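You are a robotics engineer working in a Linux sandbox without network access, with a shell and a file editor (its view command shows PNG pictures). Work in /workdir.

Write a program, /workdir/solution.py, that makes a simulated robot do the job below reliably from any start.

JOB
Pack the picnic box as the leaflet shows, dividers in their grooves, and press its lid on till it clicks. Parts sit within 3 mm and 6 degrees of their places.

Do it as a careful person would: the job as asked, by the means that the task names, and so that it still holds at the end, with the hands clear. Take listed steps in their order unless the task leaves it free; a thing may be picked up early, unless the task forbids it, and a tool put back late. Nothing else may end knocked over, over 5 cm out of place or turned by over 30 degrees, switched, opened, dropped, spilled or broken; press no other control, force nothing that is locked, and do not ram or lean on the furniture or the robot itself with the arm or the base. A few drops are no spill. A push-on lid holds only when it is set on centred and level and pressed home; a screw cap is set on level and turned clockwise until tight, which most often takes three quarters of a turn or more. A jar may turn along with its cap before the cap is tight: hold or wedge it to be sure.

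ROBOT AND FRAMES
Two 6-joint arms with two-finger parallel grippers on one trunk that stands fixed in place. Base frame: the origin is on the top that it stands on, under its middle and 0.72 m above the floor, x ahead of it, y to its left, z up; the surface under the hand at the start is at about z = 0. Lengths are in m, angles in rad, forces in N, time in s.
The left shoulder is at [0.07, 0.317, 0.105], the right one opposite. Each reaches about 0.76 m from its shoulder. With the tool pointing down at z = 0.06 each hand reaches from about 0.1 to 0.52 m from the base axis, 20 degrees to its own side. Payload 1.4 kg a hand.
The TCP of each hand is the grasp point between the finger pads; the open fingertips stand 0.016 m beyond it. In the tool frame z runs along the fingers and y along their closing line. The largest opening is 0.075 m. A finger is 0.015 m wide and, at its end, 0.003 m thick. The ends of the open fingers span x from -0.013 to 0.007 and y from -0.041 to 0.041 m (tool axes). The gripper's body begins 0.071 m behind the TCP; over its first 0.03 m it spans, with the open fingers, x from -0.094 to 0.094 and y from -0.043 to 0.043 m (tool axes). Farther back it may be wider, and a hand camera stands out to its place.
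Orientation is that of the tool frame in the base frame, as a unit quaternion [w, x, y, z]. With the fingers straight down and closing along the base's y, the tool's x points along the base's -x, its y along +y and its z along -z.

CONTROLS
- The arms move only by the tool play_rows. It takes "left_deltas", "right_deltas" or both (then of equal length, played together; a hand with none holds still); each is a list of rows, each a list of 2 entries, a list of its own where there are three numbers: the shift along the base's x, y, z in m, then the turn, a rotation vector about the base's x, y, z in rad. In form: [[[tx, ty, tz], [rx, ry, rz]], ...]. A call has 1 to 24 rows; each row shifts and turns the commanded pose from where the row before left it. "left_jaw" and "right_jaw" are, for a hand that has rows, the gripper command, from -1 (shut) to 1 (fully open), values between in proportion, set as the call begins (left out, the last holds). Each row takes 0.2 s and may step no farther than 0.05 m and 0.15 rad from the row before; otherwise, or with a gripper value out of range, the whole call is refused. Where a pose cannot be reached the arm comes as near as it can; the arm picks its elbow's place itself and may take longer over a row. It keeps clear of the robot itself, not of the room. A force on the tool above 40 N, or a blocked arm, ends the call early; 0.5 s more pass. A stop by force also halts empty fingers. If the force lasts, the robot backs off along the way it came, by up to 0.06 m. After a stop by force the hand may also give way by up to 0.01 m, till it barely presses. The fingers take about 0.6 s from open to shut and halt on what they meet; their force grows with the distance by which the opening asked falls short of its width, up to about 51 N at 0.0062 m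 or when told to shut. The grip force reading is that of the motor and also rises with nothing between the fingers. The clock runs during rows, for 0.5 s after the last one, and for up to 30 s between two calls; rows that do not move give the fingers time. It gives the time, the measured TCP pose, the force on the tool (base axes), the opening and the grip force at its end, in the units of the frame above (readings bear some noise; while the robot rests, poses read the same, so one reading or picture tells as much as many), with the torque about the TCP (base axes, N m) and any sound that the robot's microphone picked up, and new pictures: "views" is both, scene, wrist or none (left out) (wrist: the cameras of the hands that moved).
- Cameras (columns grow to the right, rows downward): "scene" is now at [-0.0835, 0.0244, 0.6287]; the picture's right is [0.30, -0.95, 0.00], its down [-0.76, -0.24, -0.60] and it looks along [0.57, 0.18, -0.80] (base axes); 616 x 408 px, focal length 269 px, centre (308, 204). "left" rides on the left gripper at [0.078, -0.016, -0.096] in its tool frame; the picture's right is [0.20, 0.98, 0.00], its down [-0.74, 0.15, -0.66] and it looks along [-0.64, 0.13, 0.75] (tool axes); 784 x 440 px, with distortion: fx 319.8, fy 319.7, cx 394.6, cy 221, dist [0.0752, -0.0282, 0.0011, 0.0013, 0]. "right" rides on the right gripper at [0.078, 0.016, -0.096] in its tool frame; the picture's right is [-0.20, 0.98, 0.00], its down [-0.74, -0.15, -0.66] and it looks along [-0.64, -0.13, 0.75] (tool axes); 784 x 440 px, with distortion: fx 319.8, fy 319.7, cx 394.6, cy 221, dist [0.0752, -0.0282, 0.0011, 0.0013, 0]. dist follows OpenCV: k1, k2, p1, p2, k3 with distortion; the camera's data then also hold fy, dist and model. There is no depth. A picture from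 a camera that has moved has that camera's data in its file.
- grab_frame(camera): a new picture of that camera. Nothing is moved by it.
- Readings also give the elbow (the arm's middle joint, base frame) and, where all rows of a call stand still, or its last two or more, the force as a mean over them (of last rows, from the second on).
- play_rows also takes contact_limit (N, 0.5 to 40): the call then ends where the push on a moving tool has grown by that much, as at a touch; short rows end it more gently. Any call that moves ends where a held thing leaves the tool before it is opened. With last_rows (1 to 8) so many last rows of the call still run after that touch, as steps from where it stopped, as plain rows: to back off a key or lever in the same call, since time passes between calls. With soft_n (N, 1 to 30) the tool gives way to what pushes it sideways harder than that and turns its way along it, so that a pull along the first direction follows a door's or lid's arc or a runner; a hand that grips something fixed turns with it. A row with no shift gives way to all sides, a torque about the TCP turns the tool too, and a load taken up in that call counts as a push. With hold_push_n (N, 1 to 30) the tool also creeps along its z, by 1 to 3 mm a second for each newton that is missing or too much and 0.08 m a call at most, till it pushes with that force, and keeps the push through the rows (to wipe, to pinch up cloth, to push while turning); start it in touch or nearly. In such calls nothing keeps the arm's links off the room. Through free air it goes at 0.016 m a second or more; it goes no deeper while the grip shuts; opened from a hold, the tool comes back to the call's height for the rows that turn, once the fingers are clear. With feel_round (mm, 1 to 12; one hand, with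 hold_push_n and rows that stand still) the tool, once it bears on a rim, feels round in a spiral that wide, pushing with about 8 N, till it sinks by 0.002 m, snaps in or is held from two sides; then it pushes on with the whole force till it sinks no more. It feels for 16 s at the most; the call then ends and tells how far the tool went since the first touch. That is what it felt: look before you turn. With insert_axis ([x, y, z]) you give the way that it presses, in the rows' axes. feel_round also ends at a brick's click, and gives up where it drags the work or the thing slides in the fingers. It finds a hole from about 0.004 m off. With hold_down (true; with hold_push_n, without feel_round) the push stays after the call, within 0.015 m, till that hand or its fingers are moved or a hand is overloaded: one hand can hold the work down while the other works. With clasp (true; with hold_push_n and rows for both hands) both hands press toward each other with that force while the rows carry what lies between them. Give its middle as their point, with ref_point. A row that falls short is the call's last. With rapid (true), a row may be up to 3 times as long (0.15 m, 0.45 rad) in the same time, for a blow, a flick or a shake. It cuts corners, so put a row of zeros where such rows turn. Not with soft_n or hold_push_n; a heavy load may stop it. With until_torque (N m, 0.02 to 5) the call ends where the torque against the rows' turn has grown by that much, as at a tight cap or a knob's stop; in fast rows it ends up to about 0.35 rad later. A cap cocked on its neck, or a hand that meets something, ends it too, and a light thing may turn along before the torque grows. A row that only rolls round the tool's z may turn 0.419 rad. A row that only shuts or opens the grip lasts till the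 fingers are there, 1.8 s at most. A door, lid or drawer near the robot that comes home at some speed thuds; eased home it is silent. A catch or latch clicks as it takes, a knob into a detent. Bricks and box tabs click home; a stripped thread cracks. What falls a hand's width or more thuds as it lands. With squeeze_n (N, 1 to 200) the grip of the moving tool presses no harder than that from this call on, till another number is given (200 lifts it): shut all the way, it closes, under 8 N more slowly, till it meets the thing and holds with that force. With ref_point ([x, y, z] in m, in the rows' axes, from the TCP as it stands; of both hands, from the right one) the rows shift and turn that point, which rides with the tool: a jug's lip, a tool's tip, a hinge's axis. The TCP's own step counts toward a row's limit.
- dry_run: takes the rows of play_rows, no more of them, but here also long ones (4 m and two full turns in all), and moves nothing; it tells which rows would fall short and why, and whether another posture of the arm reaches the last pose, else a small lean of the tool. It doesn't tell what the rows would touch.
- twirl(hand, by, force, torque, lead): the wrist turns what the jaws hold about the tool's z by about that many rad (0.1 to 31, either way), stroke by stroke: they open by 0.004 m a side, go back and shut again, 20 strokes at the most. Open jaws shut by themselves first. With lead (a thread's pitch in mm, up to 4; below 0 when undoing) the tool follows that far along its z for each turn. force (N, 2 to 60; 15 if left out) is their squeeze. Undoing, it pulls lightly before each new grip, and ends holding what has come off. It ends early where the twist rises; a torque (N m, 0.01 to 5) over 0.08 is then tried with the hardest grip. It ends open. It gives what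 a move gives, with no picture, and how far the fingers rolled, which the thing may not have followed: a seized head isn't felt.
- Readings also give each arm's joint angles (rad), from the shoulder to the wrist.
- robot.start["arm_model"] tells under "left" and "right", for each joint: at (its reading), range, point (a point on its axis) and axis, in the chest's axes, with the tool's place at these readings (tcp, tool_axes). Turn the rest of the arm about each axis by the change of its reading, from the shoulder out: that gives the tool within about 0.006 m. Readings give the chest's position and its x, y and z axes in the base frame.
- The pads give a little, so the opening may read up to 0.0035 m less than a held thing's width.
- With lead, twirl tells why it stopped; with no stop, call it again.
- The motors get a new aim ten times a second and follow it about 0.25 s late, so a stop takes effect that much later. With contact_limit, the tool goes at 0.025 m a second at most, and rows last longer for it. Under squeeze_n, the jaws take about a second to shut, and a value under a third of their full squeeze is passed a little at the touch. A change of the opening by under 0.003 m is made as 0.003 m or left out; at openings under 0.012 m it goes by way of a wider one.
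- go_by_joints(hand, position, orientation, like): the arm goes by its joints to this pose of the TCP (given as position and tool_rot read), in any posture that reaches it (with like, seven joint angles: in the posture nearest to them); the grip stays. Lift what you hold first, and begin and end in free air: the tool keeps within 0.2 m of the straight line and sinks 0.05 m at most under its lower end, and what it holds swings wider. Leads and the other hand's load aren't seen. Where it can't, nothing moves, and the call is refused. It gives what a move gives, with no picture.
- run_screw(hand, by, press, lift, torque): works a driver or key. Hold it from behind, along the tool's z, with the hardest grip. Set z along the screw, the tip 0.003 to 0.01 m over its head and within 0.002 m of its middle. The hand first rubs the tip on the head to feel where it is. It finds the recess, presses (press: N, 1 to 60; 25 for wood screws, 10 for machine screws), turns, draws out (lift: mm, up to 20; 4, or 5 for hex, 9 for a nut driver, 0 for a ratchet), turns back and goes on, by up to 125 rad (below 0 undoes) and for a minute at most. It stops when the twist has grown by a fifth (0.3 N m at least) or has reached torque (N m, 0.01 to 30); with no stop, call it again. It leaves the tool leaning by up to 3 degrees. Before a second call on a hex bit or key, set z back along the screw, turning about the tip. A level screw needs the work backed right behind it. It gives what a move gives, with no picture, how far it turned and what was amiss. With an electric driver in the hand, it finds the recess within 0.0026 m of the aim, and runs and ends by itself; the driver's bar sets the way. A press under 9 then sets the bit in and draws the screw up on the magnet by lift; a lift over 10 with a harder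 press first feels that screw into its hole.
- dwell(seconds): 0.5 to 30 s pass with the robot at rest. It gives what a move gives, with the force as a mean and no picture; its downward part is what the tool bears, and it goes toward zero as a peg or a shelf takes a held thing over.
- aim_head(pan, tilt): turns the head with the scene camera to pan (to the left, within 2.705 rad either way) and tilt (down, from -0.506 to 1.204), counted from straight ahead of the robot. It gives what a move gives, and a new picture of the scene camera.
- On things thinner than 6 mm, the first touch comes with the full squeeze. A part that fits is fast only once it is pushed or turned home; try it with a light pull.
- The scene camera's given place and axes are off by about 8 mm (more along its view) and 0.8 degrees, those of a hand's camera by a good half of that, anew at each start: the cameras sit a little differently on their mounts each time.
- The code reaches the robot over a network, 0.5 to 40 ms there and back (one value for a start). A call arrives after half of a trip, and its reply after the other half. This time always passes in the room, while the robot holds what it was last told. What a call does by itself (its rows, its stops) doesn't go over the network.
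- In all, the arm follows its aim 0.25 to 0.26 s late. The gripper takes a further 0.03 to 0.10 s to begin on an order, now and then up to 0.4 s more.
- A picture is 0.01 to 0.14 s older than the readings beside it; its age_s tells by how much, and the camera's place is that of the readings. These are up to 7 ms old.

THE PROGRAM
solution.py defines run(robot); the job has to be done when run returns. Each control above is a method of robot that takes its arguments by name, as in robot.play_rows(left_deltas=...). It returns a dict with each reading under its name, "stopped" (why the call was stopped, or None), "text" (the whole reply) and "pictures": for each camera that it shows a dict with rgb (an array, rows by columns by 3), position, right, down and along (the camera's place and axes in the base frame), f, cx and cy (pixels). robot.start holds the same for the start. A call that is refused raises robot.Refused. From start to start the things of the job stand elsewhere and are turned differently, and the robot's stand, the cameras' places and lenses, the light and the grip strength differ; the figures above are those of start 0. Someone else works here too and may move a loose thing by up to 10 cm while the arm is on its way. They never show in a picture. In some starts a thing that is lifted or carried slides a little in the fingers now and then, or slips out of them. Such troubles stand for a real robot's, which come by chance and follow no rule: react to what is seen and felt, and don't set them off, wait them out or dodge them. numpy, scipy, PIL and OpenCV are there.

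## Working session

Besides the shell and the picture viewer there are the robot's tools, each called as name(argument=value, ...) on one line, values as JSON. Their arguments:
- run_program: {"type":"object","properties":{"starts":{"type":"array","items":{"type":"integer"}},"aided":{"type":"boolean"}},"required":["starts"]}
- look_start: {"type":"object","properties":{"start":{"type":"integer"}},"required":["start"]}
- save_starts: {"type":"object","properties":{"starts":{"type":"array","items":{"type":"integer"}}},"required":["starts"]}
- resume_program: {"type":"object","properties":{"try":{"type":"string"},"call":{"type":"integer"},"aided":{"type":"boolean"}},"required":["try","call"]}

Start 0 reads:
clock: 0.0
left_position: [0.1584, 0.5396, 0.1321]
left_tool_rot: [-0.003, -0.003, 1.0, 0.004]
left_wrist_force: [0.4, 0.8, 0.1]
left_wrist_torque: [0.01, -0.02, 0.02]
left_grip_width: 0.075
left_gripper_force: 0.1
left_joint angles: [-1.03, 0.021, 0.0, 1.777, 1.339, 1.58, -1.026]
left_elbow: [0.073, 0.3219, 0.3691]
right_position: [0.2997, -0.2421, 0.1308]
right_tool_rot: [-0.003, -0.003, 1.0, 0.002]
right_wrist_force: [-0.3, -0.6, -0.7]
right_wrist_torque: [0.02, 0.02, 0.02]
right_grip_width: 0.075
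right_gripper_force: 0.1
right_joint angles: [0.201, 0.07, 0.0, 1.733, 1.344, 1.566, 0.194]
right_elbow: [0.098, -0.2922, 0.3679]
chest position: [-0.0, -0.0001, 0.1049]
chest axes: [[1.0, 0.0, 0.0], [0.0, 1.0, 0.0], [0.0, 0.0, 1.0]]
head pan, tilt: [0.309, 0.927]
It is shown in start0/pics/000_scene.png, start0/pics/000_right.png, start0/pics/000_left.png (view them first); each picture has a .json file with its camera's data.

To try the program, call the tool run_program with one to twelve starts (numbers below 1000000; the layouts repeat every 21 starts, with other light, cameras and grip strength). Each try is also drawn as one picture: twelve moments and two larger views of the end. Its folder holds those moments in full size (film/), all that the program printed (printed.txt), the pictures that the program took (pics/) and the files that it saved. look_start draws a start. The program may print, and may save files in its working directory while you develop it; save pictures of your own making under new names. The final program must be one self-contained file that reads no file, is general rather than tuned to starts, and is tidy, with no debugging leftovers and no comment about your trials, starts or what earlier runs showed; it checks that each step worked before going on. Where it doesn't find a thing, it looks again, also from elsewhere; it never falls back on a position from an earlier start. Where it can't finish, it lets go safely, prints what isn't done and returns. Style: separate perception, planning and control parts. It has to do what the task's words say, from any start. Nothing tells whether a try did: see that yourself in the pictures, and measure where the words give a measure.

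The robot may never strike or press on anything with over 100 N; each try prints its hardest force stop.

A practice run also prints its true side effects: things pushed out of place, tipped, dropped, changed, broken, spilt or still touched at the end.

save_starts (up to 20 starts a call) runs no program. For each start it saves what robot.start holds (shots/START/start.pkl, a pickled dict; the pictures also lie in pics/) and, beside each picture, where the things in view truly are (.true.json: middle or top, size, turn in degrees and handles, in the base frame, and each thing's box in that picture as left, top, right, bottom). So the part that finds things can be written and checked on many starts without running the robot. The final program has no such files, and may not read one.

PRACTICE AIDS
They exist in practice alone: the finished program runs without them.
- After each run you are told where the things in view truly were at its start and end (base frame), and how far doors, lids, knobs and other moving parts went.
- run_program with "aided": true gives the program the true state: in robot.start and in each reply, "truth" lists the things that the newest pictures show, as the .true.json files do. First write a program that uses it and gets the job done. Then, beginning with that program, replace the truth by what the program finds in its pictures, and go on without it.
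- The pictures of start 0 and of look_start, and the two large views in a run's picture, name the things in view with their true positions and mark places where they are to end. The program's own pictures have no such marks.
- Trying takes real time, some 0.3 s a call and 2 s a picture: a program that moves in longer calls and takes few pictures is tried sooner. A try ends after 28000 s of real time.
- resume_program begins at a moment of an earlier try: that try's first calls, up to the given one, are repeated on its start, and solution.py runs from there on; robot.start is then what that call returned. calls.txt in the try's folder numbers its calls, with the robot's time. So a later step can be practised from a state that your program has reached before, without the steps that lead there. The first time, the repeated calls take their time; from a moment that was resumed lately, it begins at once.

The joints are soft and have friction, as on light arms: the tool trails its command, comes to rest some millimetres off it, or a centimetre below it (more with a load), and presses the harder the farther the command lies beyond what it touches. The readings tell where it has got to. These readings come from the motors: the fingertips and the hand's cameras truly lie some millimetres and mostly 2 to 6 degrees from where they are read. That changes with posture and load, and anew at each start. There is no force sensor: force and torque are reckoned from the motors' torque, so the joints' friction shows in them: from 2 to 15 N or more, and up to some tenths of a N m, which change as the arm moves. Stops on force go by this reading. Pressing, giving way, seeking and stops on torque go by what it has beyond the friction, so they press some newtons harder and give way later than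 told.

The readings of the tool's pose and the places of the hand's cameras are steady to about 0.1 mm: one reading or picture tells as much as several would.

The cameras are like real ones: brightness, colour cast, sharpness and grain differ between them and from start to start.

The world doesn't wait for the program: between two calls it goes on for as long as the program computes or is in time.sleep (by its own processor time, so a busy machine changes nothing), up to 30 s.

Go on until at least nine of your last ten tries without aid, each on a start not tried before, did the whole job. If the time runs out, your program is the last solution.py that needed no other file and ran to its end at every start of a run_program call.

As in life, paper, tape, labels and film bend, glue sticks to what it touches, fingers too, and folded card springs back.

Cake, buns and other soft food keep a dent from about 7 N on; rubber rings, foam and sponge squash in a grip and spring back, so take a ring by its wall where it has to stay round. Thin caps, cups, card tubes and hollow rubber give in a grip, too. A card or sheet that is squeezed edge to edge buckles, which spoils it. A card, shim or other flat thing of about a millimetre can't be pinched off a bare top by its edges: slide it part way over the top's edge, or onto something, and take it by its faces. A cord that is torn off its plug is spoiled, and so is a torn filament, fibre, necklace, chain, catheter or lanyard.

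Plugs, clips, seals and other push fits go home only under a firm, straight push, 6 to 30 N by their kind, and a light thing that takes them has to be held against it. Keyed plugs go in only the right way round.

```bash
cd /workdir; ls -laR . | head -50; cat start0/pics/*.json; nproc; free -g; python3 -c "import cv2, numpy, scipy; print(cv2.__version__, numpy.__version__, scipy.__version__)"; pip list 2>/dev/null
```

```text
.:
total 16
drwxr-xr-x  4 agent agent 4096 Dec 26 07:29 .
drwxr-xr-x 22 root  root  4096 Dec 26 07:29 ..
drwxr-xr-x  2 agent agent 4096 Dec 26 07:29 pics
drwxr-xr-x  3 agent agent 4096 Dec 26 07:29 start0

./pics:
total 8
drwxr-xr-x 2 agent agent 4096 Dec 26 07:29 .
drwxr-xr-x 4 agent agent 4096 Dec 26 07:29 ..

./start0:
total 12
drwxr-xr-x 3 agent agent 4096 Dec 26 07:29 .
drwxr-xr-x 4 agent agent 4096 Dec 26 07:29 ..
drwxr-xr-x 2 agent agent 4096 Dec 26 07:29 pics

./start0/pics:
total 1320
drwxr-xr-x 2 agent agent   4096 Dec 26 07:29 .
drwxr-xr-x 3 agent agent   4096 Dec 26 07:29 ..
-rw-r--r-- 1 agent agent    272 Jan  1  1970 000_left.json
-rw-r--r-- 1 agent agent 448670 Jan  1  1970 000_left.png
-rw-r--r-- 1 agent agent    277 Jan  1  1970 000_right.json
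-rw-r--r-- 1 agent agent 440367 Jan  1  1970 000_right.png
-rw-r--r-- 1 agent agent    199 Jan  1  1970 000_scene.json
-rw-r--r-- 1 agent agent 435093 Jan  1  1970 000_scene.png
{"position": [0.0808, 0.5221, 0.228], "right": [-0.2065, 0.9784, 0.008], "down": [0.7401, 0.1508, 0.6554], "along": [0.64, 0.1412, -0.7553], "f": 319.8, "cx": 394.6, "cy": 221.0, "fy": 319.7, "dist": [0.0752, -0.0282, 0.0011, 0.0013, 0], "model": "radial", "age_s": 0.038}{"position": [0.2215, -0.2269, 0.227], "right": [0.1979, 0.9802, 0.0022], "down": [0.7415, -0.1512, 0.6537], "along": [0.6412, -0.1277, -0.7568], "f": 319.8, "cx": 394.6, "cy": 221.0, "fy": 319.7, "dist": [0.0752, -0.0282, 0.0011, 0.0013, 0], "model": "radial", "age_s": 0.046}{"position": [-0.0835, 0.0244, 0.6287], "right": [0.3042, -0.9526, 0.0], "down": [-0.7619, -0.2433, -0.6002], "along": [0.5718, 0.1826, -0.7998], "f": 269.0, "cx": 308.0, "cy": 204.0, "age_s": 0.016}2
               total        used        free      shared  buff/cache   available
Mem:               3           0           3           0           0           3
Swap:              0           0           0
4.12.0 2.3.5 1.16.1
```

View /workdir/start0/pics/000_scene.png

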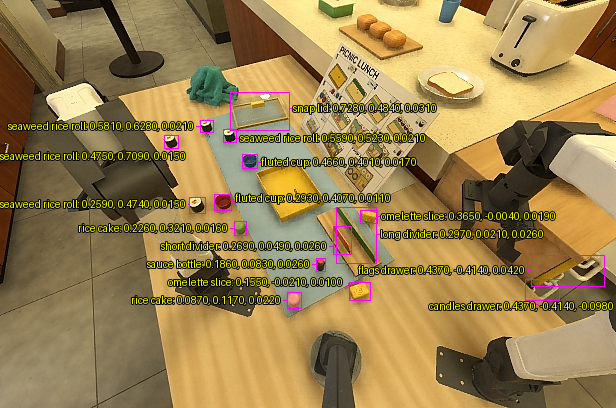

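View /workdir/start0/pics/000_right.png

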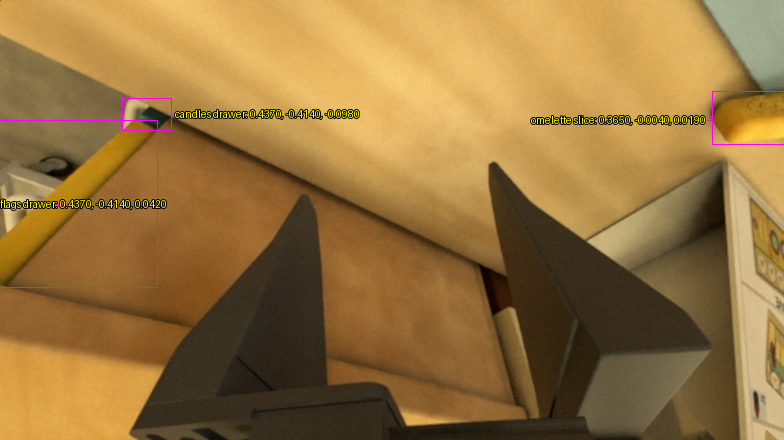

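View /workdir/start0/pics/000_left.png

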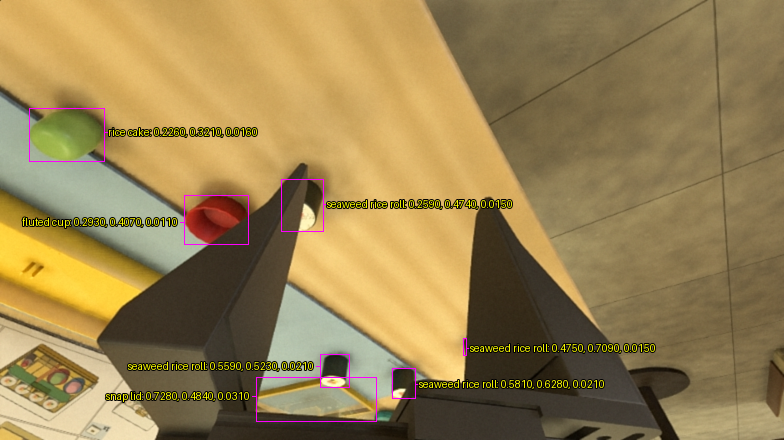

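save_starts(starts=[0,1,2,3,4,5,6,7,8,9,10,11,12,13,14,15,16,17,18,19])

```text
shots/0: start.pkl, pics/000_scene.true.json, pics/000_right.true.json, pics/000_left.true.json
shots/1: start.pkl, pics/000_scene.true.json, pics/000_right.true.json, pics/000_left.true.json
shots/2: start.pkl, pics/000_scene.true.json, pics/000_right.true.json, pics/000_left.true.json
shots/3: start.pkl, pics/000_scene.true.json, pics/000_right.true.json, pics/000_left.true.json
shots/4: start.pkl, pics/000_scene.true.json, pics/000_right.true.json, pics/000_left.true.json
shots/5: start.pkl, pics/000_scene.true.json, pics/000_right.true.json, pics/000_left.true.json
shots/6: start.pkl, pics/000_scene.true.json, pics/000_right.true.json, pics/000_left.true.json
shots/7: start.pkl, pics/000_scene.true.json, pics/000_right.true.json, pics/000_left.true.json
shots/8: start.pkl, pics/000_scene.true.json, pics/000_right.true.json, pics/000_left.true.json
shots/9: start.pkl, pics/000_scene.true.json, pics/000_right.true.json, pics/000_left.true.json
shots/10: start.pkl, pics/000_scene.true.json, pics/000_right.true.json, pics/000_left.true.json
shots/11: start.pkl, pics/000_scene.true.json, pics/000_right.true.json, pics/000_left.true.json
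shots/12: start.pkl, pics/000_scene.true.json, pics/000_right.true.json, pics/000_left.true.json
shots/13: start.pkl, pics/000_scene.true.json, pics/000_right.true.json, pics/000_left.true.json
shots/14: start.pkl, pics/000_scene.true.json, pics/000_right.true.json, pics/000_left.true.json
shots/15: start.pkl, pics/000_scene.true.json, pics/000_right.true.json, pics/000_left.true.json
shots/16: start.pkl, pics/000_scene.true.json, pics/000_right.true.json, pics/000_left.true.json
shots/17: start.pkl, pics/000_scene.true.json, pics/000_right.true.json, pics/000_left.true.json
shots/18: start.pkl, pics/000_scene.true.json, pics/000_right.true.json, pics/000_left.true.json
shots/19: start.pkl, pics/000_scene.true.json, pics/000_right.true.json, pics/000_left.true.json
```

look_start(start=1)

```text
clock: 0.0
left_position: [0.1584, 0.539, 0.1333]
left_tool_rot: [-0.003, -0.004, 1.0, 0.003]
left_wrist_force: [-0.2, -0.3, -0.2]
left_wrist_torque: [-0.01, -0.01, -0.01]
left_grip_width: 0.0751
left_gripper_force: 0.0
left_joint angles: [-1.03, 0.023, 0.0, 1.772, 1.347, 1.578, -1.023]
left_elbow: [0.073, 0.3221, 0.369]
right_position: [0.2997, -0.2419, 0.1308]
right_tool_rot: [0.0, -0.003, 1.0, 0.002]
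right_wrist_force: [0.0, 0.1, 0.6]
right_wrist_torque: [0.03, -0.01, 0.02]
right_grip_width: 0.0751
right_gripper_force: 0.0
right_joint angles: [0.201, 0.066, 0.0, 1.735, 1.34, 1.566, 0.194]
right_elbow: [0.097, -0.2929, 0.368]
chest position: [-0.0001, -0.0001, 0.1048]
chest axes: [[1.0, 0.0, 0.0], [0.0, 1.0, 0.0], [0.0, 0.0, 1.0]]
head pan, tilt: [0.419, 0.948]
pictures: runs/002_start1/pics/000_scene.png, runs/002_start1/pics/000_right.png, runs/002_start1/pics/000_left.png
```

```bash
cd /workdir; ls -R shots/0 runs; python3 -c "
import pickle,pprint
d=pickle.load(open('shots/0/start.pkl','rb'))
for k,v in d.items():
    if k=='pictures':
        for c,p in v.items(): print(c,{a:(b if a!='rgb' else b.shape) for a,b in p.items()})
    else: print(k,':',v)
"; cat shots/0/pics/000_scene.true.json
```

```text
runs:
002_start1

runs/002_start1:
pics

runs/002_start1/pics:
000_left.json
000_left.png
000_right.json
000_right.png
000_scene.json
000_scene.png

shots/0:
pics
start.pkl

shots/0/pics:
000_left.json
000_left.png
000_left.true.json
000_right.json
000_right.png
000_right.true.json
000_scene.json
000_scene.png
000_scene.true.json
stopped : None
text : clock: 0.0
left_position: [0.1584, 0.5396, 0.1321]
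left_tool_rot: [-0.003, -0.003, 1.0, 0.004]
left_wrist_force: [0.4, 0.8, 0.1]
left_wrist_torque: [0.01, -0.02, 0.02]
left_grip_width: 0.075
left_gripper_force: 0.1
left_joint angles: [-1.03, 0.021, 0.0, 1.777, 1.339, 1.58, -1.026]
left_elbow: [0.073, 0.3219, 0.3691]
right_position: [0.2997, -0.2421, 0.1308]
right_tool_rot: [-0.003, -0.003, 1.0, 0.002]
right_wrist_force: [-0.3, -0.6, -0.7]
right_wrist_torque: [0.02, 0.02, 0.02]
right_grip_width: 0.075
right_gripper_force: 0.1
right_joint angles: [0.201, 0.07, 0.0, 1.733, 1.344, 1.566, 0.194]
right_elbow: [0.098, -0.2922, 0.3679]
chest position: [-0.0, -0.0001, 0.1049]
chest axes: [[1.0, 0.0, 0.0], [0.0, 1.0, 0.0], [0.0, 0.0, 1.0]]
head pan, tilt: [0.309, 0.927]
clock : 0.0
left_position : [0.1584, 0.5396, 0.1321]
left_tool_rot : [-0.003, -0.003, 1.0, 0.004]
left_wrist_force : [0.4, 0.8, 0.1]
left_wrist_torque : [0.01, -0.02, 0.02]
left_grip_width : 0.075
left_gripper_force : 0.1
left_joint angles : [-1.03, 0.021, 0.0, 1.777, 1.339, 1.58, -1.026]
left_elbow : [0.073, 0.3219, 0.3691]
right_position : [0.2997, -0.2421, 0.1308]
right_tool_rot : [-0.003, -0.003, 1.0, 0.002]
right_wrist_force : [-0.3, -0.6, -0.7]
right_wrist_torque : [0.02, 0.02, 0.02]
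right_grip_width : 0.075
right_gripper_force : 0.1
right_joint angles : [0.201, 0.07, 0.0, 1.733, 1.344, 1.566, 0.194]
right_elbow : [0.098, -0.2922, 0.3679]
chest position : [-0.0, -0.0001, 0.1049]
chest axes : [[1.0, 0.0, 0.0], [0.0, 1.0, 0.0], [0.0, 0.0, 1.0]]
head pan, tilt : [0.309, 0.927]
scene {'position': array([-0.0835,  0.0244,  0.6287]), 'right': array([ 0.3042, -0.9526,  0.    ]), 'down': array([-0.7619, -0.2433, -0.6002]), 'along': array([ 0.5718,  0.1826, -0.7998]), 'f': 269.0, 'cx': 308.0, 'cy': 204.0, 'age_s': 0.016, 'rgb': (408, 616, 3)}
right {'position': array([ 0.2215, -0.2269,  0.227 ]), 'right': array([0.1979, 0.9802, 0.0022]), 'down': array([ 0.7415, -0.1512,  0.6537]), 'along': array([ 0.6412, -0.1277, -0.7568]), 'f': 319.8, 'cx': 394.6, 'cy': 221.0, 'fy': 319.7, 'dist': array([ 0.0752, -0.0282,  0.0011,  0.0013,  0.    ]), 'model': 'radial', 'age_s': 0.046, 'rgb': (440, 784, 3)}
left {'position': array([0.0808, 0.5221, 0.228 ]), 'right': array([-0.2065,  0.9784,  0.008 ]), 'down': array([0.7401, 0.1508, 0.6554]), 'along': array([ 0.64  ,  0.1412, -0.7553]), 'f': 319.8, 'cx': 394.6, 'cy': 221.0, 'fy': 319.7, 'dist': array([ 0.0752, -0.0282,  0.0011,  0.0013,  0.    ]), 'model': 'radial', 'age_s': 0.038, 'rgb': (440, 784, 3)}
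arm_model : {'left': {'at': [-1.03009, 0.02129, 0.0, 1.77744, 1.33814, 1.57935, -1.02556], 'range': [[-2.58309, 3.01942], [-1.53589, 2.05949], [0.0, 0.0], [0.03491, 3.05433], [-1.53589, 1.53589], [0.03491, 3.10669], [-2.05949, 2.05949]], 'point': [[0.06, 0.3, -0.0409], [0.0703, 0.3171, 0.0], [0.0703, 0.3171, 0.0], [0.0732, 0.322, 0.264], [0.203, 0.5382, 0.2671], [0.2235, 0.5724, 0.1933], [0.203, 0.5388, 0.1578]], 'axis': [[0.0, 0.0, -1.0], [-0.8574, 0.5147, 0.0], [0.0, 0.0, 0.0], [-0.8574, 0.5147, 0.0], [-0.8574, 0.5147, 0.0], [0.5147, 0.8574, 0.0047], [0.0049, -0.0085, 1.0]], 'slides': [False, False, False, False, False, False, False], 'tcp': [0.1584, 0.5397, 0.027], 'tool_axes': [[-1.0, -0.0046, 0.0049], [-0.0045, 1.0, 0.0085], [-0.0049, 0.0085, -1.0]]}, 'right': {'at': [0.20019, 0.06929, 0.0, 1.73224, 1.34408, 1.56608, 0.19408], 'range': [[-2.58309, 3.01942], [-1.53589, 2.05949], [0.0, 0.0], [0.03491, 3.05433], [-1.53589, 1.53589], [0.03491, 3.10669], [-2.05949, 2.05949]], 'point': [[0.06, -0.3, -0.0409], [0.0796, -0.296, 0.0], [0.0796, -0.296, 0.0], [0.0975, -0.2924, 0.2634], [0.3447, -0.2422, 0.2658], [0.3831, -0.2344, 0.1916], [0.3442, -0.2422, 0.1565]], 'axis': [[0.0, 0.0, 1.0], [-0.1988, 0.98, 0.0], [0.0, 0.0, 0.0], [-0.1988, 0.98, 0.0], [-0.1988, 0.98, 0.0], [-0.98, -0.1988, 0.004], [-0.0049, 0.0038, -1.0]], 'slides': [False, False, False, False, False, False, False], 'tcp': [0.2996, -0.2419, 0.0257], 'tool_axes': [[-1.0, -0.006, 0.0049], [-0.006, 1.0, 0.0039], [-0.0049, 0.0038, -1.0]]}}
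{"time_s": 0.0, "things": [{"name": "seaweed rice roll", "centre": [0.581, 0.628, 0.021], "size": [0.036, 0.036, 0.03], "yaw": -61.0, "tilt": 0, "foot_top_z": [0.006, 0.036], "box": [200, 120, 213, 132]}, {"name": "long divider", "centre": [0.297, 0.021, 0.026], "size": [0.183, 0.003, 0.034], "yaw": -135.0, "tilt": 0, "foot_top_z": [0.009, 0.043], "box": [336, 207, 376, 263]}, {"name": "short divider", "centre": [0.269, 0.049, 0.026], "size": [0.082, 0.003, 0.034], "yaw": -135.0, "tilt": 0, "foot_top_z": [0.009, 0.043], "box": [333, 226, 351, 254]}, {"name": "sauce bottle", "centre": [0.186, 0.083, 0.026], "size": [0.021, 0.021, 0.039], "yaw": 171.0, "tilt": 0, "foot_top_z": [0.006, 0.045], "box": [316, 258, 325, 271]}, {"name": "seaweed rice roll", "centre": [0.475, 0.709, 0.015], "size": [0.036, 0.036, 0.03], "yaw": 137.0, "tilt": 0, "foot_top_z": [0.0, 0.03], "box": [164, 135, 178, 148]}, {"name": "seaweed rice roll", "centre": [0.559, 0.523, 0.021], "size": [0.036, 0.036, 0.03], "yaw": -31.0, "tilt": 0, "foot_top_z": [0.006, 0.036], "box": [223, 129, 236, 142]}, {"name": "seaweed rice roll", "centre": [0.259, 0.474, 0.015], "size": [0.036, 0.036, 0.03], "yaw": 163.0, "tilt": 0, "foot_top_z": [0.0, 0.03], "box": [189, 197, 205, 213]}, {"name": "fluted cup", "centre": [0.466, 0.401, 0.017], "size": [0.047, 0.045, 0.023], "yaw": 26.0, "tilt": 0, "foot_top_z": [0.006, 0.029], "box": [242, 154, 257, 168]}, {"name": "rice cake", "centre": [0.087, 0.117, 0.022], "size": [0.03, 0.03, 0.031], "yaw": -107.0, "tilt": 0, "foot_top_z": [0.006, 0.037], "box": [287, 292, 301, 308]}, {"name": "fluted cup", "centre": [0.293, 0.407, 0.011], "size": [0.047, 0.045, 0.023], "yaw": -159.0, "tilt": 0, "foot_top_z": [0.0, 0.023], "box": [214, 194, 231, 210]}, {"name": "rice cake", "centre":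 [0.226, 0.321, 0.016], "size": [0.03, 0.03, 0.031], "yaw": -31.0, "tilt": 0, "foot_top_z": [0.0, 0.031], "box": [234, 221, 246, 235]}, {"name": "omelette slice", "centre": [0.365, -0.004, 0.019], "size": [0.019, 0.042, 0.029], "yaw": 5.0, "tilt": 12, "foot_top_z": [0.0, 0.037], "box": [360, 210, 377, 223]}, {"name": "omelette slice", "centre": [0.155, -0.021, 0.01], "size": [0.019, 0.042, 0.029], "yaw": -142.0, "tilt": 90, "foot_top_z": [0.0, 0.019], "box": [349, 282, 370, 300]}, {"name": "snap lid", "centre": [0.728, 0.484, 0.031], "size": [0.197, 0.145, 0.049], "yaw": -54.0, "tilt": 0, "foot_top_z": [0.006, 0.055], "box": [230, 92, 289, 130]}, {"name": "flags drawer", "centre": [0.437, -0.414, 0.042], "handles": [[0.337, -0.513, 0.055]], "moves": "slides", "axis": [-0.71, -0.71, 0.0], "now": 0.0, "shut_open": [0.0, 0.22], "box": [531, 255, 604, 286]}, {"name": "candles drawer", "centre": [0.437, -0.414, -0.098], "handles": [[0.337, -0.513, -0.085]], "moves": "slides", "axis": [-0.71, -0.71, 0.0], "now": 0.0, "shut_open": [0.0, 0.22], "box": [525, 279, 559, 300]}]}
```

View /workdir/runs/002_start1/pics/000_scene.png

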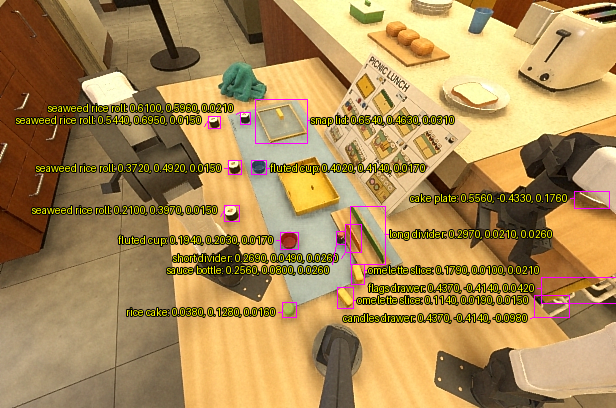

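```bash
cd /workdir; mkdir -p v; python3 -c "
import cv2,numpy as np
im=cv2.imread('shots/0/pics/000_scene.png')
cv2.imwrite('v/a.png',cv2.resize(im[20:330,140:460],None,fx=4,fy=4,interpolation=cv2.INTER_CUBIC))
ims=[cv2.imread(f'shots/{i}/pics/000_scene.png')[20:350,100:500] for i in range(20)]
cv2.imwrite('v/b.png',np.vstack([np.hstack(ims[r*4:r*4+4]) for r in range(3)]))
cv2.imwrite('v/c.png',np.vstack([np.hstack(ims[r*4:r*4+4]) for r in range(3,5)]))
"
python3 - <<'E'
import json
for i in range(20):
    t={}
    for c in ['scene','left','right']:
        for th in json.load(open(f'/workdir/shots/{i}/pics/000_{c}.true.json'))['things']:
            t[(th['name'],tuple(th['centre']))]=th
    print(i)
    for k in sorted(t):
        th=t[k]
        if 'drawer' in k[0] or 'plate' in k[0]: continue
        print('   ',k[0],th['centre'],th.get('size'),th.get('yaw'),th.get('tilt'))
    if i>=5: break
E
```

```text
0
    fluted cup [0.293, 0.407, 0.011] [0.047, 0.045, 0.023] -159.0 0
    fluted cup [0.466, 0.401, 0.017] [0.047, 0.045, 0.023] 26.0 0
    long divider [0.297, 0.021, 0.026] [0.183, 0.003, 0.034] -135.0 0
    omelette slice [0.155, -0.021, 0.01] [0.019, 0.042, 0.029] -142.0 90
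    omelette slice [0.365, -0.004, 0.019] [0.019, 0.042, 0.029] 5.0 12
    rice cake [0.087, 0.117, 0.022] [0.03, 0.03, 0.031] -107.0 0
    rice cake [0.226, 0.321, 0.016] [0.03, 0.03, 0.031] -31.0 0
    sauce bottle [0.186, 0.083, 0.026] [0.021, 0.021, 0.039] 171.0 0
    seaweed rice roll [0.259, 0.474, 0.015] [0.036, 0.036, 0.03] 163.0 0
    seaweed rice roll [0.475, 0.709, 0.015] [0.036, 0.036, 0.03] 137.0 0
    seaweed rice roll [0.559, 0.523, 0.021] [0.036, 0.036, 0.03] -31.0 0
    seaweed rice roll [0.581, 0.628, 0.021] [0.036, 0.036, 0.03] -61.0 0
    short divider [0.269, 0.049, 0.026] [0.082, 0.003, 0.034] -135.0 0
    snap lid [0.728, 0.484, 0.031] [0.197, 0.145, 0.049] -54.0 0
1
    fluted cup [0.194, 0.203, 0.017] [0.047, 0.045, 0.023] -78.0 0
    fluted cup [0.402, 0.414, 0.017] [0.047, 0.045, 0.023] -162.0 0
    long divider [0.297, 0.021, 0.026] [0.183, 0.003, 0.034] -135.0 0
    omelette slice [0.114, 0.019, 0.015] [0.019, 0.042, 0.029] 149.0 0
    omelette slice [0.179, 0.01, 0.021] [0.019, 0.042, 0.029] -56.0 0
    rice cake [0.038, 0.128, 0.016] [0.03, 0.03, 0.031] 38.0 0
    sauce bottle [0.256, 0.08, 0.026] [0.021, 0.021, 0.039] -147.0 0
    seaweed rice roll [0.21, 0.397, 0.015] [0.036, 0.036, 0.03] -78.0 0
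    seaweed rice roll [0.372, 0.492, 0.015] [0.036, 0.036, 0.03] 126.0 0
    seaweed rice roll [0.544, 0.695, 0.015] [0.036, 0.036, 0.03] 108.0 0
    seaweed rice roll [0.61, 0.596, 0.021] [0.036, 0.036, 0.03] 89.0 0
    short divider [0.269, 0.049, 0.026] [0.082, 0.003, 0.034] -135.0 0
    snap lid [0.654, 0.463, 0.031] [0.197, 0.145, 0.049] -135.0 0
2
    fluted cup [0.236, 0.396, 0.011] [0.047, 0.045, 0.023] -152.0 0
    fluted cup [0.313, 0.514, 0.011] [0.047, 0.045, 0.023] -128.0 0
    long divider [0.297, 0.021, 0.026] [0.183, 0.003, 0.034] -135.0 0
    omelette slice [0.174, 0.091, 0.021] [0.019, 0.042, 0.029] -33.0 0
    omelette slice [0.331, -0.028, 0.02] [0.019, 0.042, 0.029] 7.0 15
    rice cake [0.066, 0.087, 0.018] [0.03, 0.03, 0.031] -122.0 20
    rice cake [0.152, 0.342, 0.016] [0.03, 0.03, 0.031] -76.0 0
    sauce bottle [0.124, 0.015, 0.02] [0.021, 0.021, 0.039] -61.0 0
    seaweed rice roll [0.433, 0.453, 0.021] [0.036, 0.036, 0.03] -159.0 0
    seaweed rice roll [0.457, 0.667, 0.015] [0.036, 0.036, 0.03] 99.0 0
    seaweed rice roll [0.508, 0.548, 0.021] [0.036, 0.036, 0.03] 129.0 0
    seaweed rice roll [0.515, 0.715, 0.015] [0.036, 0.036, 0.03] -158.0 0
    short divider [0.269, 0.049, 0.026] [0.082, 0.003, 0.034] -135.0 0
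    snap lid [0.654, 0.463, 0.031] [0.197, 0.145, 0.049] -135.0 0
3
    cupcake [0.532, -0.409, 0.192] None None None
    fluted cup [0.268, 0.282, 0.017] [0.047, 0.045, 0.023] 139.0 0
    fluted cup [0.466, 0.401, 0.017] [0.047, 0.045, 0.023] -24.0 0
    long divider [0.297, 0.021, 0.026] [0.183, 0.003, 0.034] -135.0 0
    omelette slice [0.218, 0.071, 0.021] [0.019, 0.042, 0.029] -150.0 0
    omelette slice [0.302, -0.09, 0.01] [0.019, 0.042, 0.029] 130.0 90
    rice cake [0.092, 0.132, 0.022] [0.03, 0.03, 0.031] 64.0 0
    rice cake [0.168, 0.19, 0.022] [0.03, 0.03, 0.031] -139.0 0
    sauce bottle [0.357, -0.022, 0.02] [0.021, 0.021, 0.039] 137.0 0
    seaweed rice roll [0.287, 0.355, 0.021] [0.036, 0.036, 0.03] 97.0 0
    seaweed rice roll [0.355, 0.545, 0.015] [0.036, 0.036, 0.03] -34.0 0
    seaweed rice roll [0.525, 0.668, 0.015] [0.036, 0.036, 0.03] -142.0 0
    seaweed rice roll [0.622, 0.701, 0.018] [0.036, 0.036, 0.03] -69.0 11
    short divider [0.269, 0.049, 0.026] [0.082, 0.003, 0.034] -135.0 0
    snap lid [0.687, 0.441, 0.031] [0.197, 0.145, 0.049] 38.0 0
4
    fluted cup [0.243, 0.391, 0.011] [0.047, 0.045, 0.023] 67.0 0
    fluted cup [0.358, 0.423, 0.017] [0.047, 0.045, 0.023] -167.0 0
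    long divider [0.297, 0.021, 0.026] [0.183, 0.003, 0.034] -135.0 0
    omelette slice [0.26, 0.168, 0.021] [0.019, 0.042, 0.029] -27.0 0
    omelette slice [0.328, -0.032, 0.02] [0.019, 0.042, 0.029] -142.0 15
    rice cake [0.103, 0.161, 0.022] [0.03, 0.03, 0.031] 174.0 0
    rice cake [0.165, 0.349, 0.016] [0.03, 0.03, 0.031] 100.0 0
    sauce bottle [0.145, -0.015, 0.01] [0.021, 0.021, 0.039] 130.0 90
    seaweed rice roll [0.266, 0.481, 0.015] [0.036, 0.036, 0.03] -107.0 0
    seaweed rice roll [0.471, 0.632, 0.015] [0.036, 0.036, 0.03] 173.0 0
    seaweed rice roll [0.541, 0.534, 0.021] [0.036, 0.036, 0.03] -135.0 0
    seaweed rice roll [0.612, 0.682, 0.021] [0.036, 0.036, 0.03] 57.0 0
    short divider [0.269, 0.049, 0.026] [0.082, 0.003, 0.034] -135.0 0
    snap lid [0.704, 0.487, 0.031] [0.197, 0.145, 0.049] 144.0 0
5
    fluted cup [0.092, 0.073, 0.011] [0.047, 0.045, 0.023] 175.0 0
    fluted cup [0.105, -0.114, 0.011] [0.047, 0.045, 0.023] -135.0 0
    long divider [0.445, -0.325, 0.026] [0.183, 0.003, 0.034] -90.0 0
    omelette slice [0.315, -0.445, 0.018] [0.019, 0.042, 0.029] 162.0 10
    omelette slice [0.331, -0.309, 0.021] [0.019, 0.042, 0.029] 21.0 0
    picnic box [0.36, -0.102, 0.019] [0.19, 0.138, 0.026] -90.0 0
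    picnic lunch kit board [0.35, -0.03, 0.009] [0.8, 0.3, 0.018] -90.0 0
    rice cake [0.214, -0.232, 0.022] [0.03, 0.03, 0.031] -10.0 0
    rice cake [0.219, -0.304, 0.022] [0.03, 0.03, 0.031] -40.0 0
    sauce bottle [0.498, -0.394, 0.026] [0.021, 0.021, 0.039] -116.0 0
    seaweed rice roll [0.141, 0.006, 0.015] [0.036, 0.036, 0.03] -156.0 0
    seaweed rice roll [0.184, 0.224, 0.018] [0.036, 0.036, 0.03] 80.0 12
    seaweed rice roll [0.221, 0.355, 0.021] [0.036, 0.036, 0.03] 28.0 0
    seaweed rice roll [0.255, 0.21, 0.021] [0.036, 0.036, 0.03] -90.0 0
    short divider [0.405, -0.325, 0.026] [0.082, 0.003, 0.034] -90.0 0
    snap lid [0.385, 0.24, 0.031] [0.197, 0.145, 0.049] -90.0 0
```

View /workdir/v/a.png

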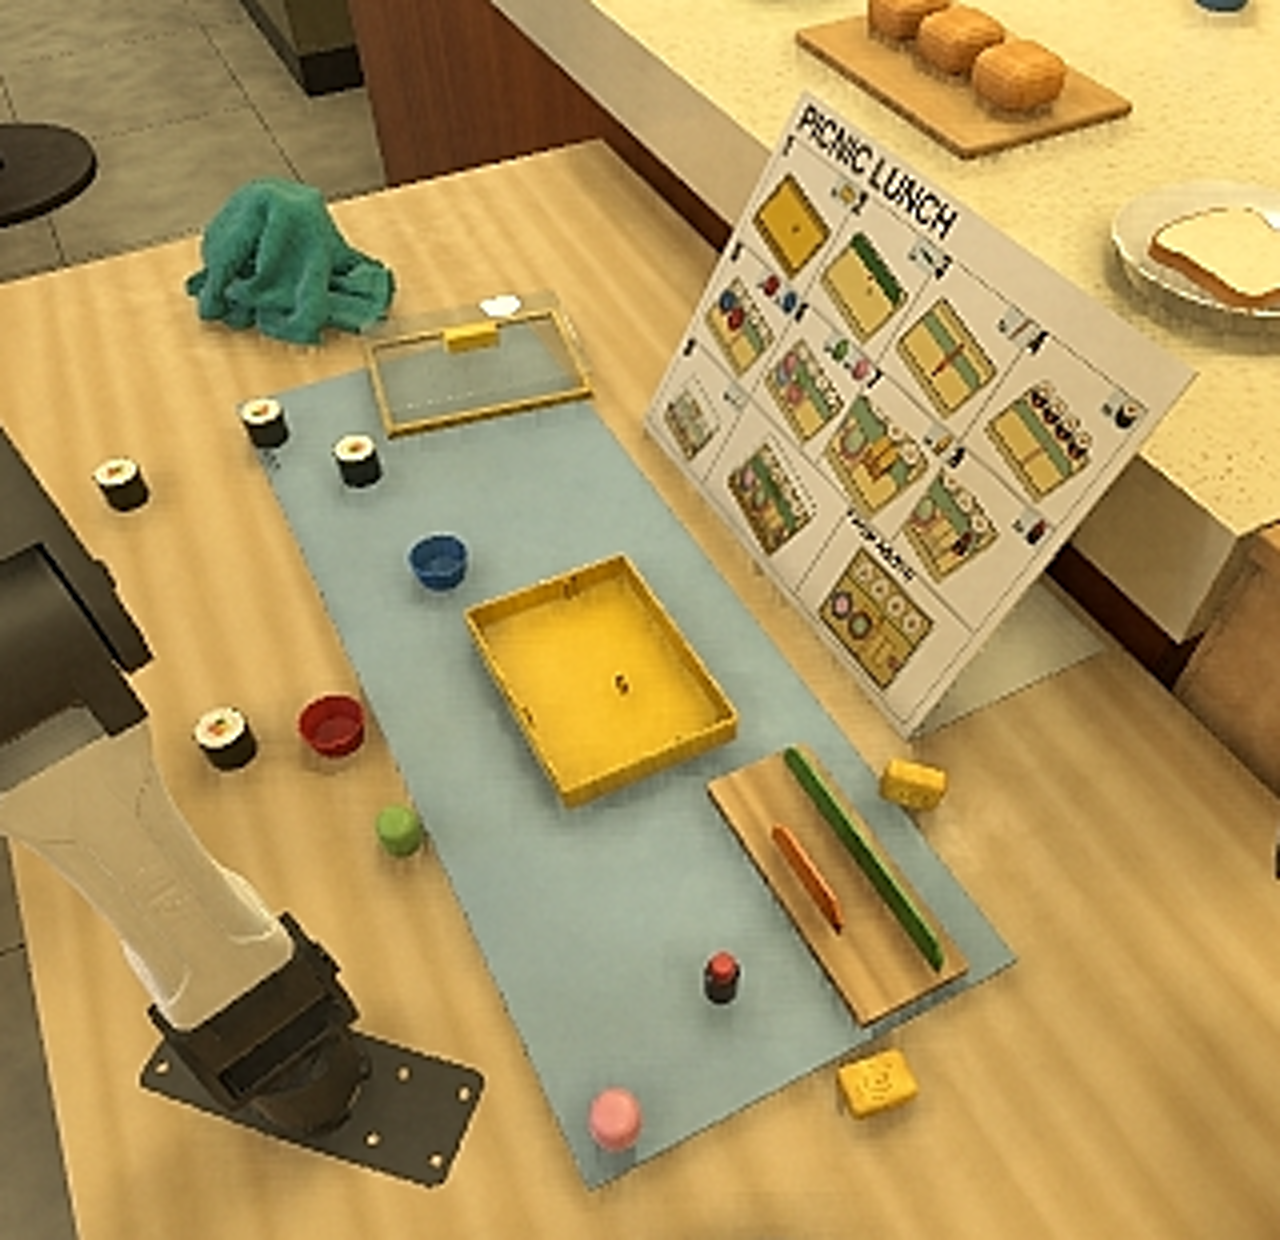

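View /workdir/v/b.png

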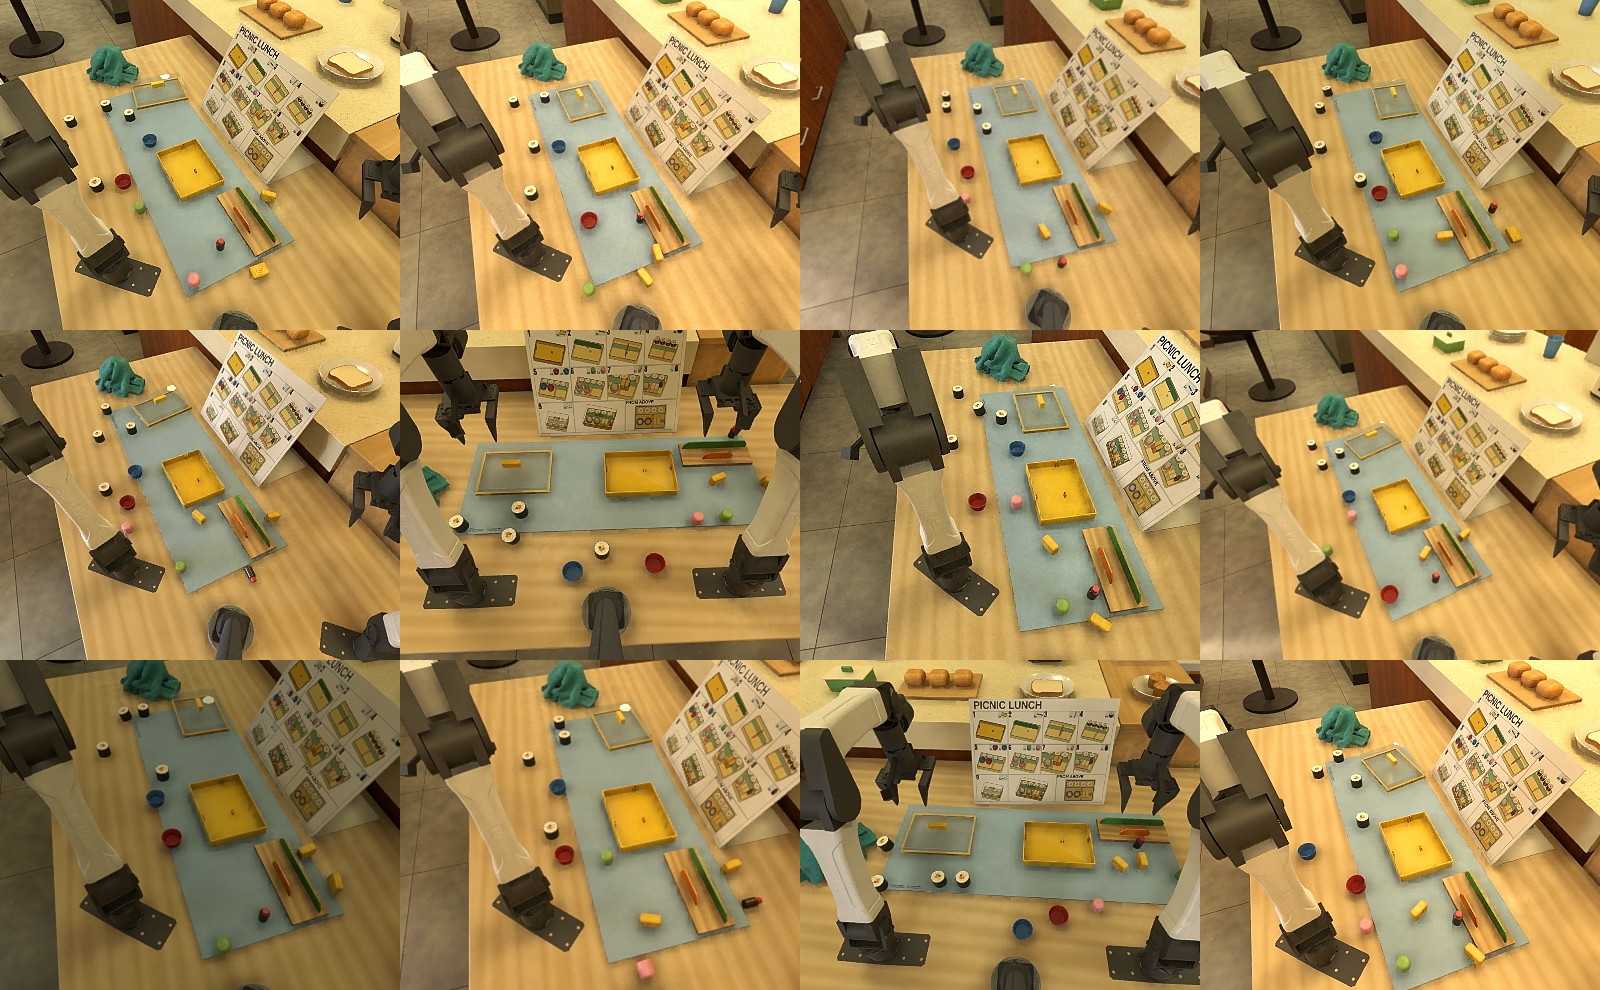

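View /workdir/v/c.png

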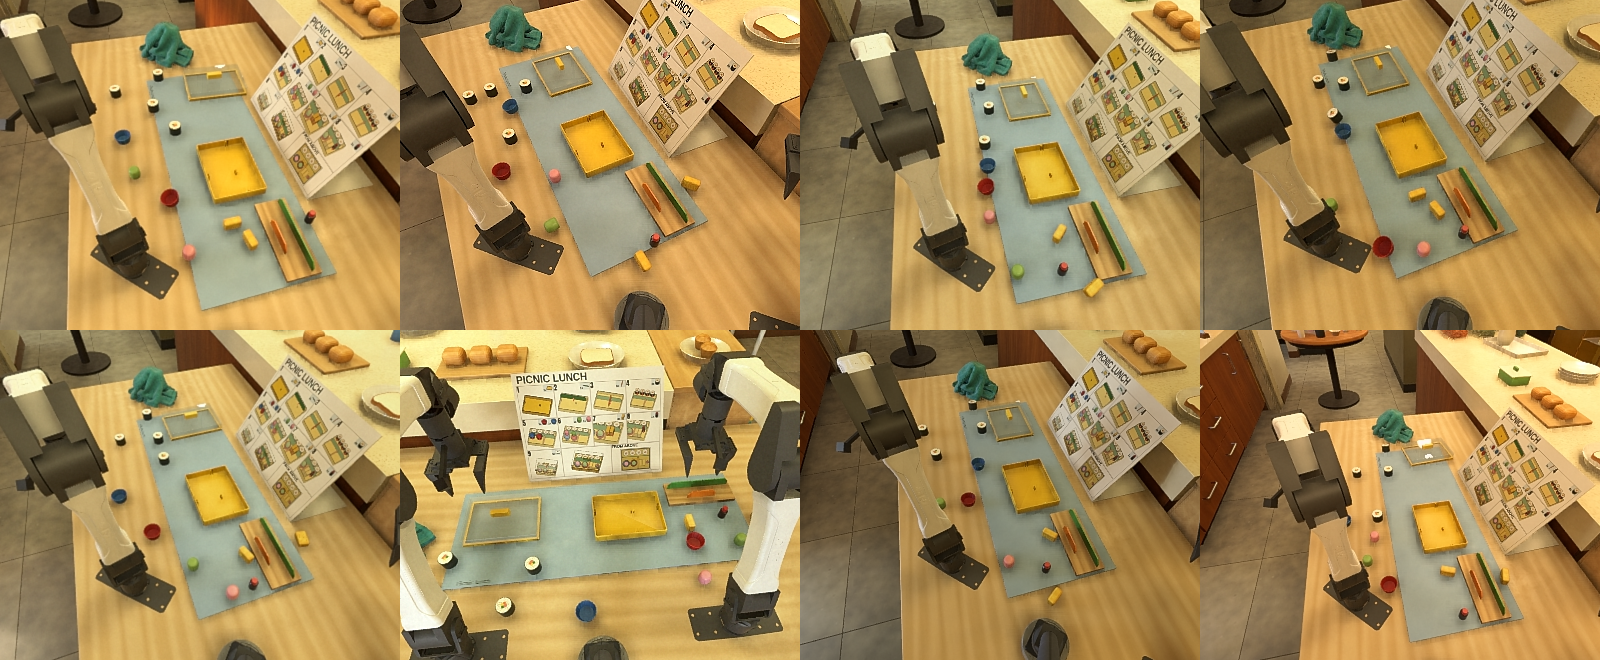

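save_starts(starts=[20,21,22,26,31,38,47,52,59,42,63,23,24,25,27,28,29,30,32,33])

```text
shots/20: start.pkl, pics/000_scene.true.json, pics/000_right.true.json, pics/000_left.true.json
shots/21: start.pkl, pics/000_scene.true.json, pics/000_right.true.json, pics/000_left.true.json
shots/22: start.pkl, pics/000_scene.true.json, pics/000_right.true.json, pics/000_left.true.json
shots/26: start.pkl, pics/000_scene.true.json, pics/000_right.true.json, pics/000_left.true.json
shots/31: start.pkl, pics/000_scene.true.json, pics/000_right.true.json, pics/000_left.true.json
shots/38: start.pkl, pics/000_scene.true.json, pics/000_right.true.json, pics/000_left.true.json
shots/47: start.pkl, pics/000_scene.true.json, pics/000_right.true.json, pics/000_left.true.json
shots/52: start.pkl, pics/000_scene.true.json, pics/000_right.true.json, pics/000_left.true.json
shots/59: start.pkl, pics/000_scene.true.json, pics/000_right.true.json, pics/000_left.true.json
shots/42: start.pkl, pics/000_scene.true.json, pics/000_right.true.json, pics/000_left.true.json
shots/63: start.pkl, pics/000_scene.true.json, pics/000_right.true.json, pics/000_left.true.json
shots/23: start.pkl, pics/000_scene.true.json, pics/000_right.true.json, pics/000_left.true.json
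shots/24: start.pkl, pics/000_scene.true.json, pics/000_right.true.json, pics/000_left.true.json
shots/25: start.pkl, pics/000_scene.true.json, pics/000_right.true.json, pics/000_left.true.json
shots/27: start.pkl, pics/000_scene.true.json, pics/000_right.true.json, pics/000_left.true.json
shots/28: start.pkl, pics/000_scene.true.json, pics/000_right.true.json, pics/000_left.true.json
shots/29: start.pkl, pics/000_scene.true.json, pics/000_right.true.json, pics/000_left.true.json
shots/30: start.pkl, pics/000_scene.true.json, pics/000_right.true.json, pics/000_left.true.json
shots/32: start.pkl, pics/000_scene.true.json, pics/000_right.true.json, pics/000_left.true.json
shots/33: start.pkl, pics/000_scene.true.json, pics/000_right.true.json, pics/000_left.true.json
```

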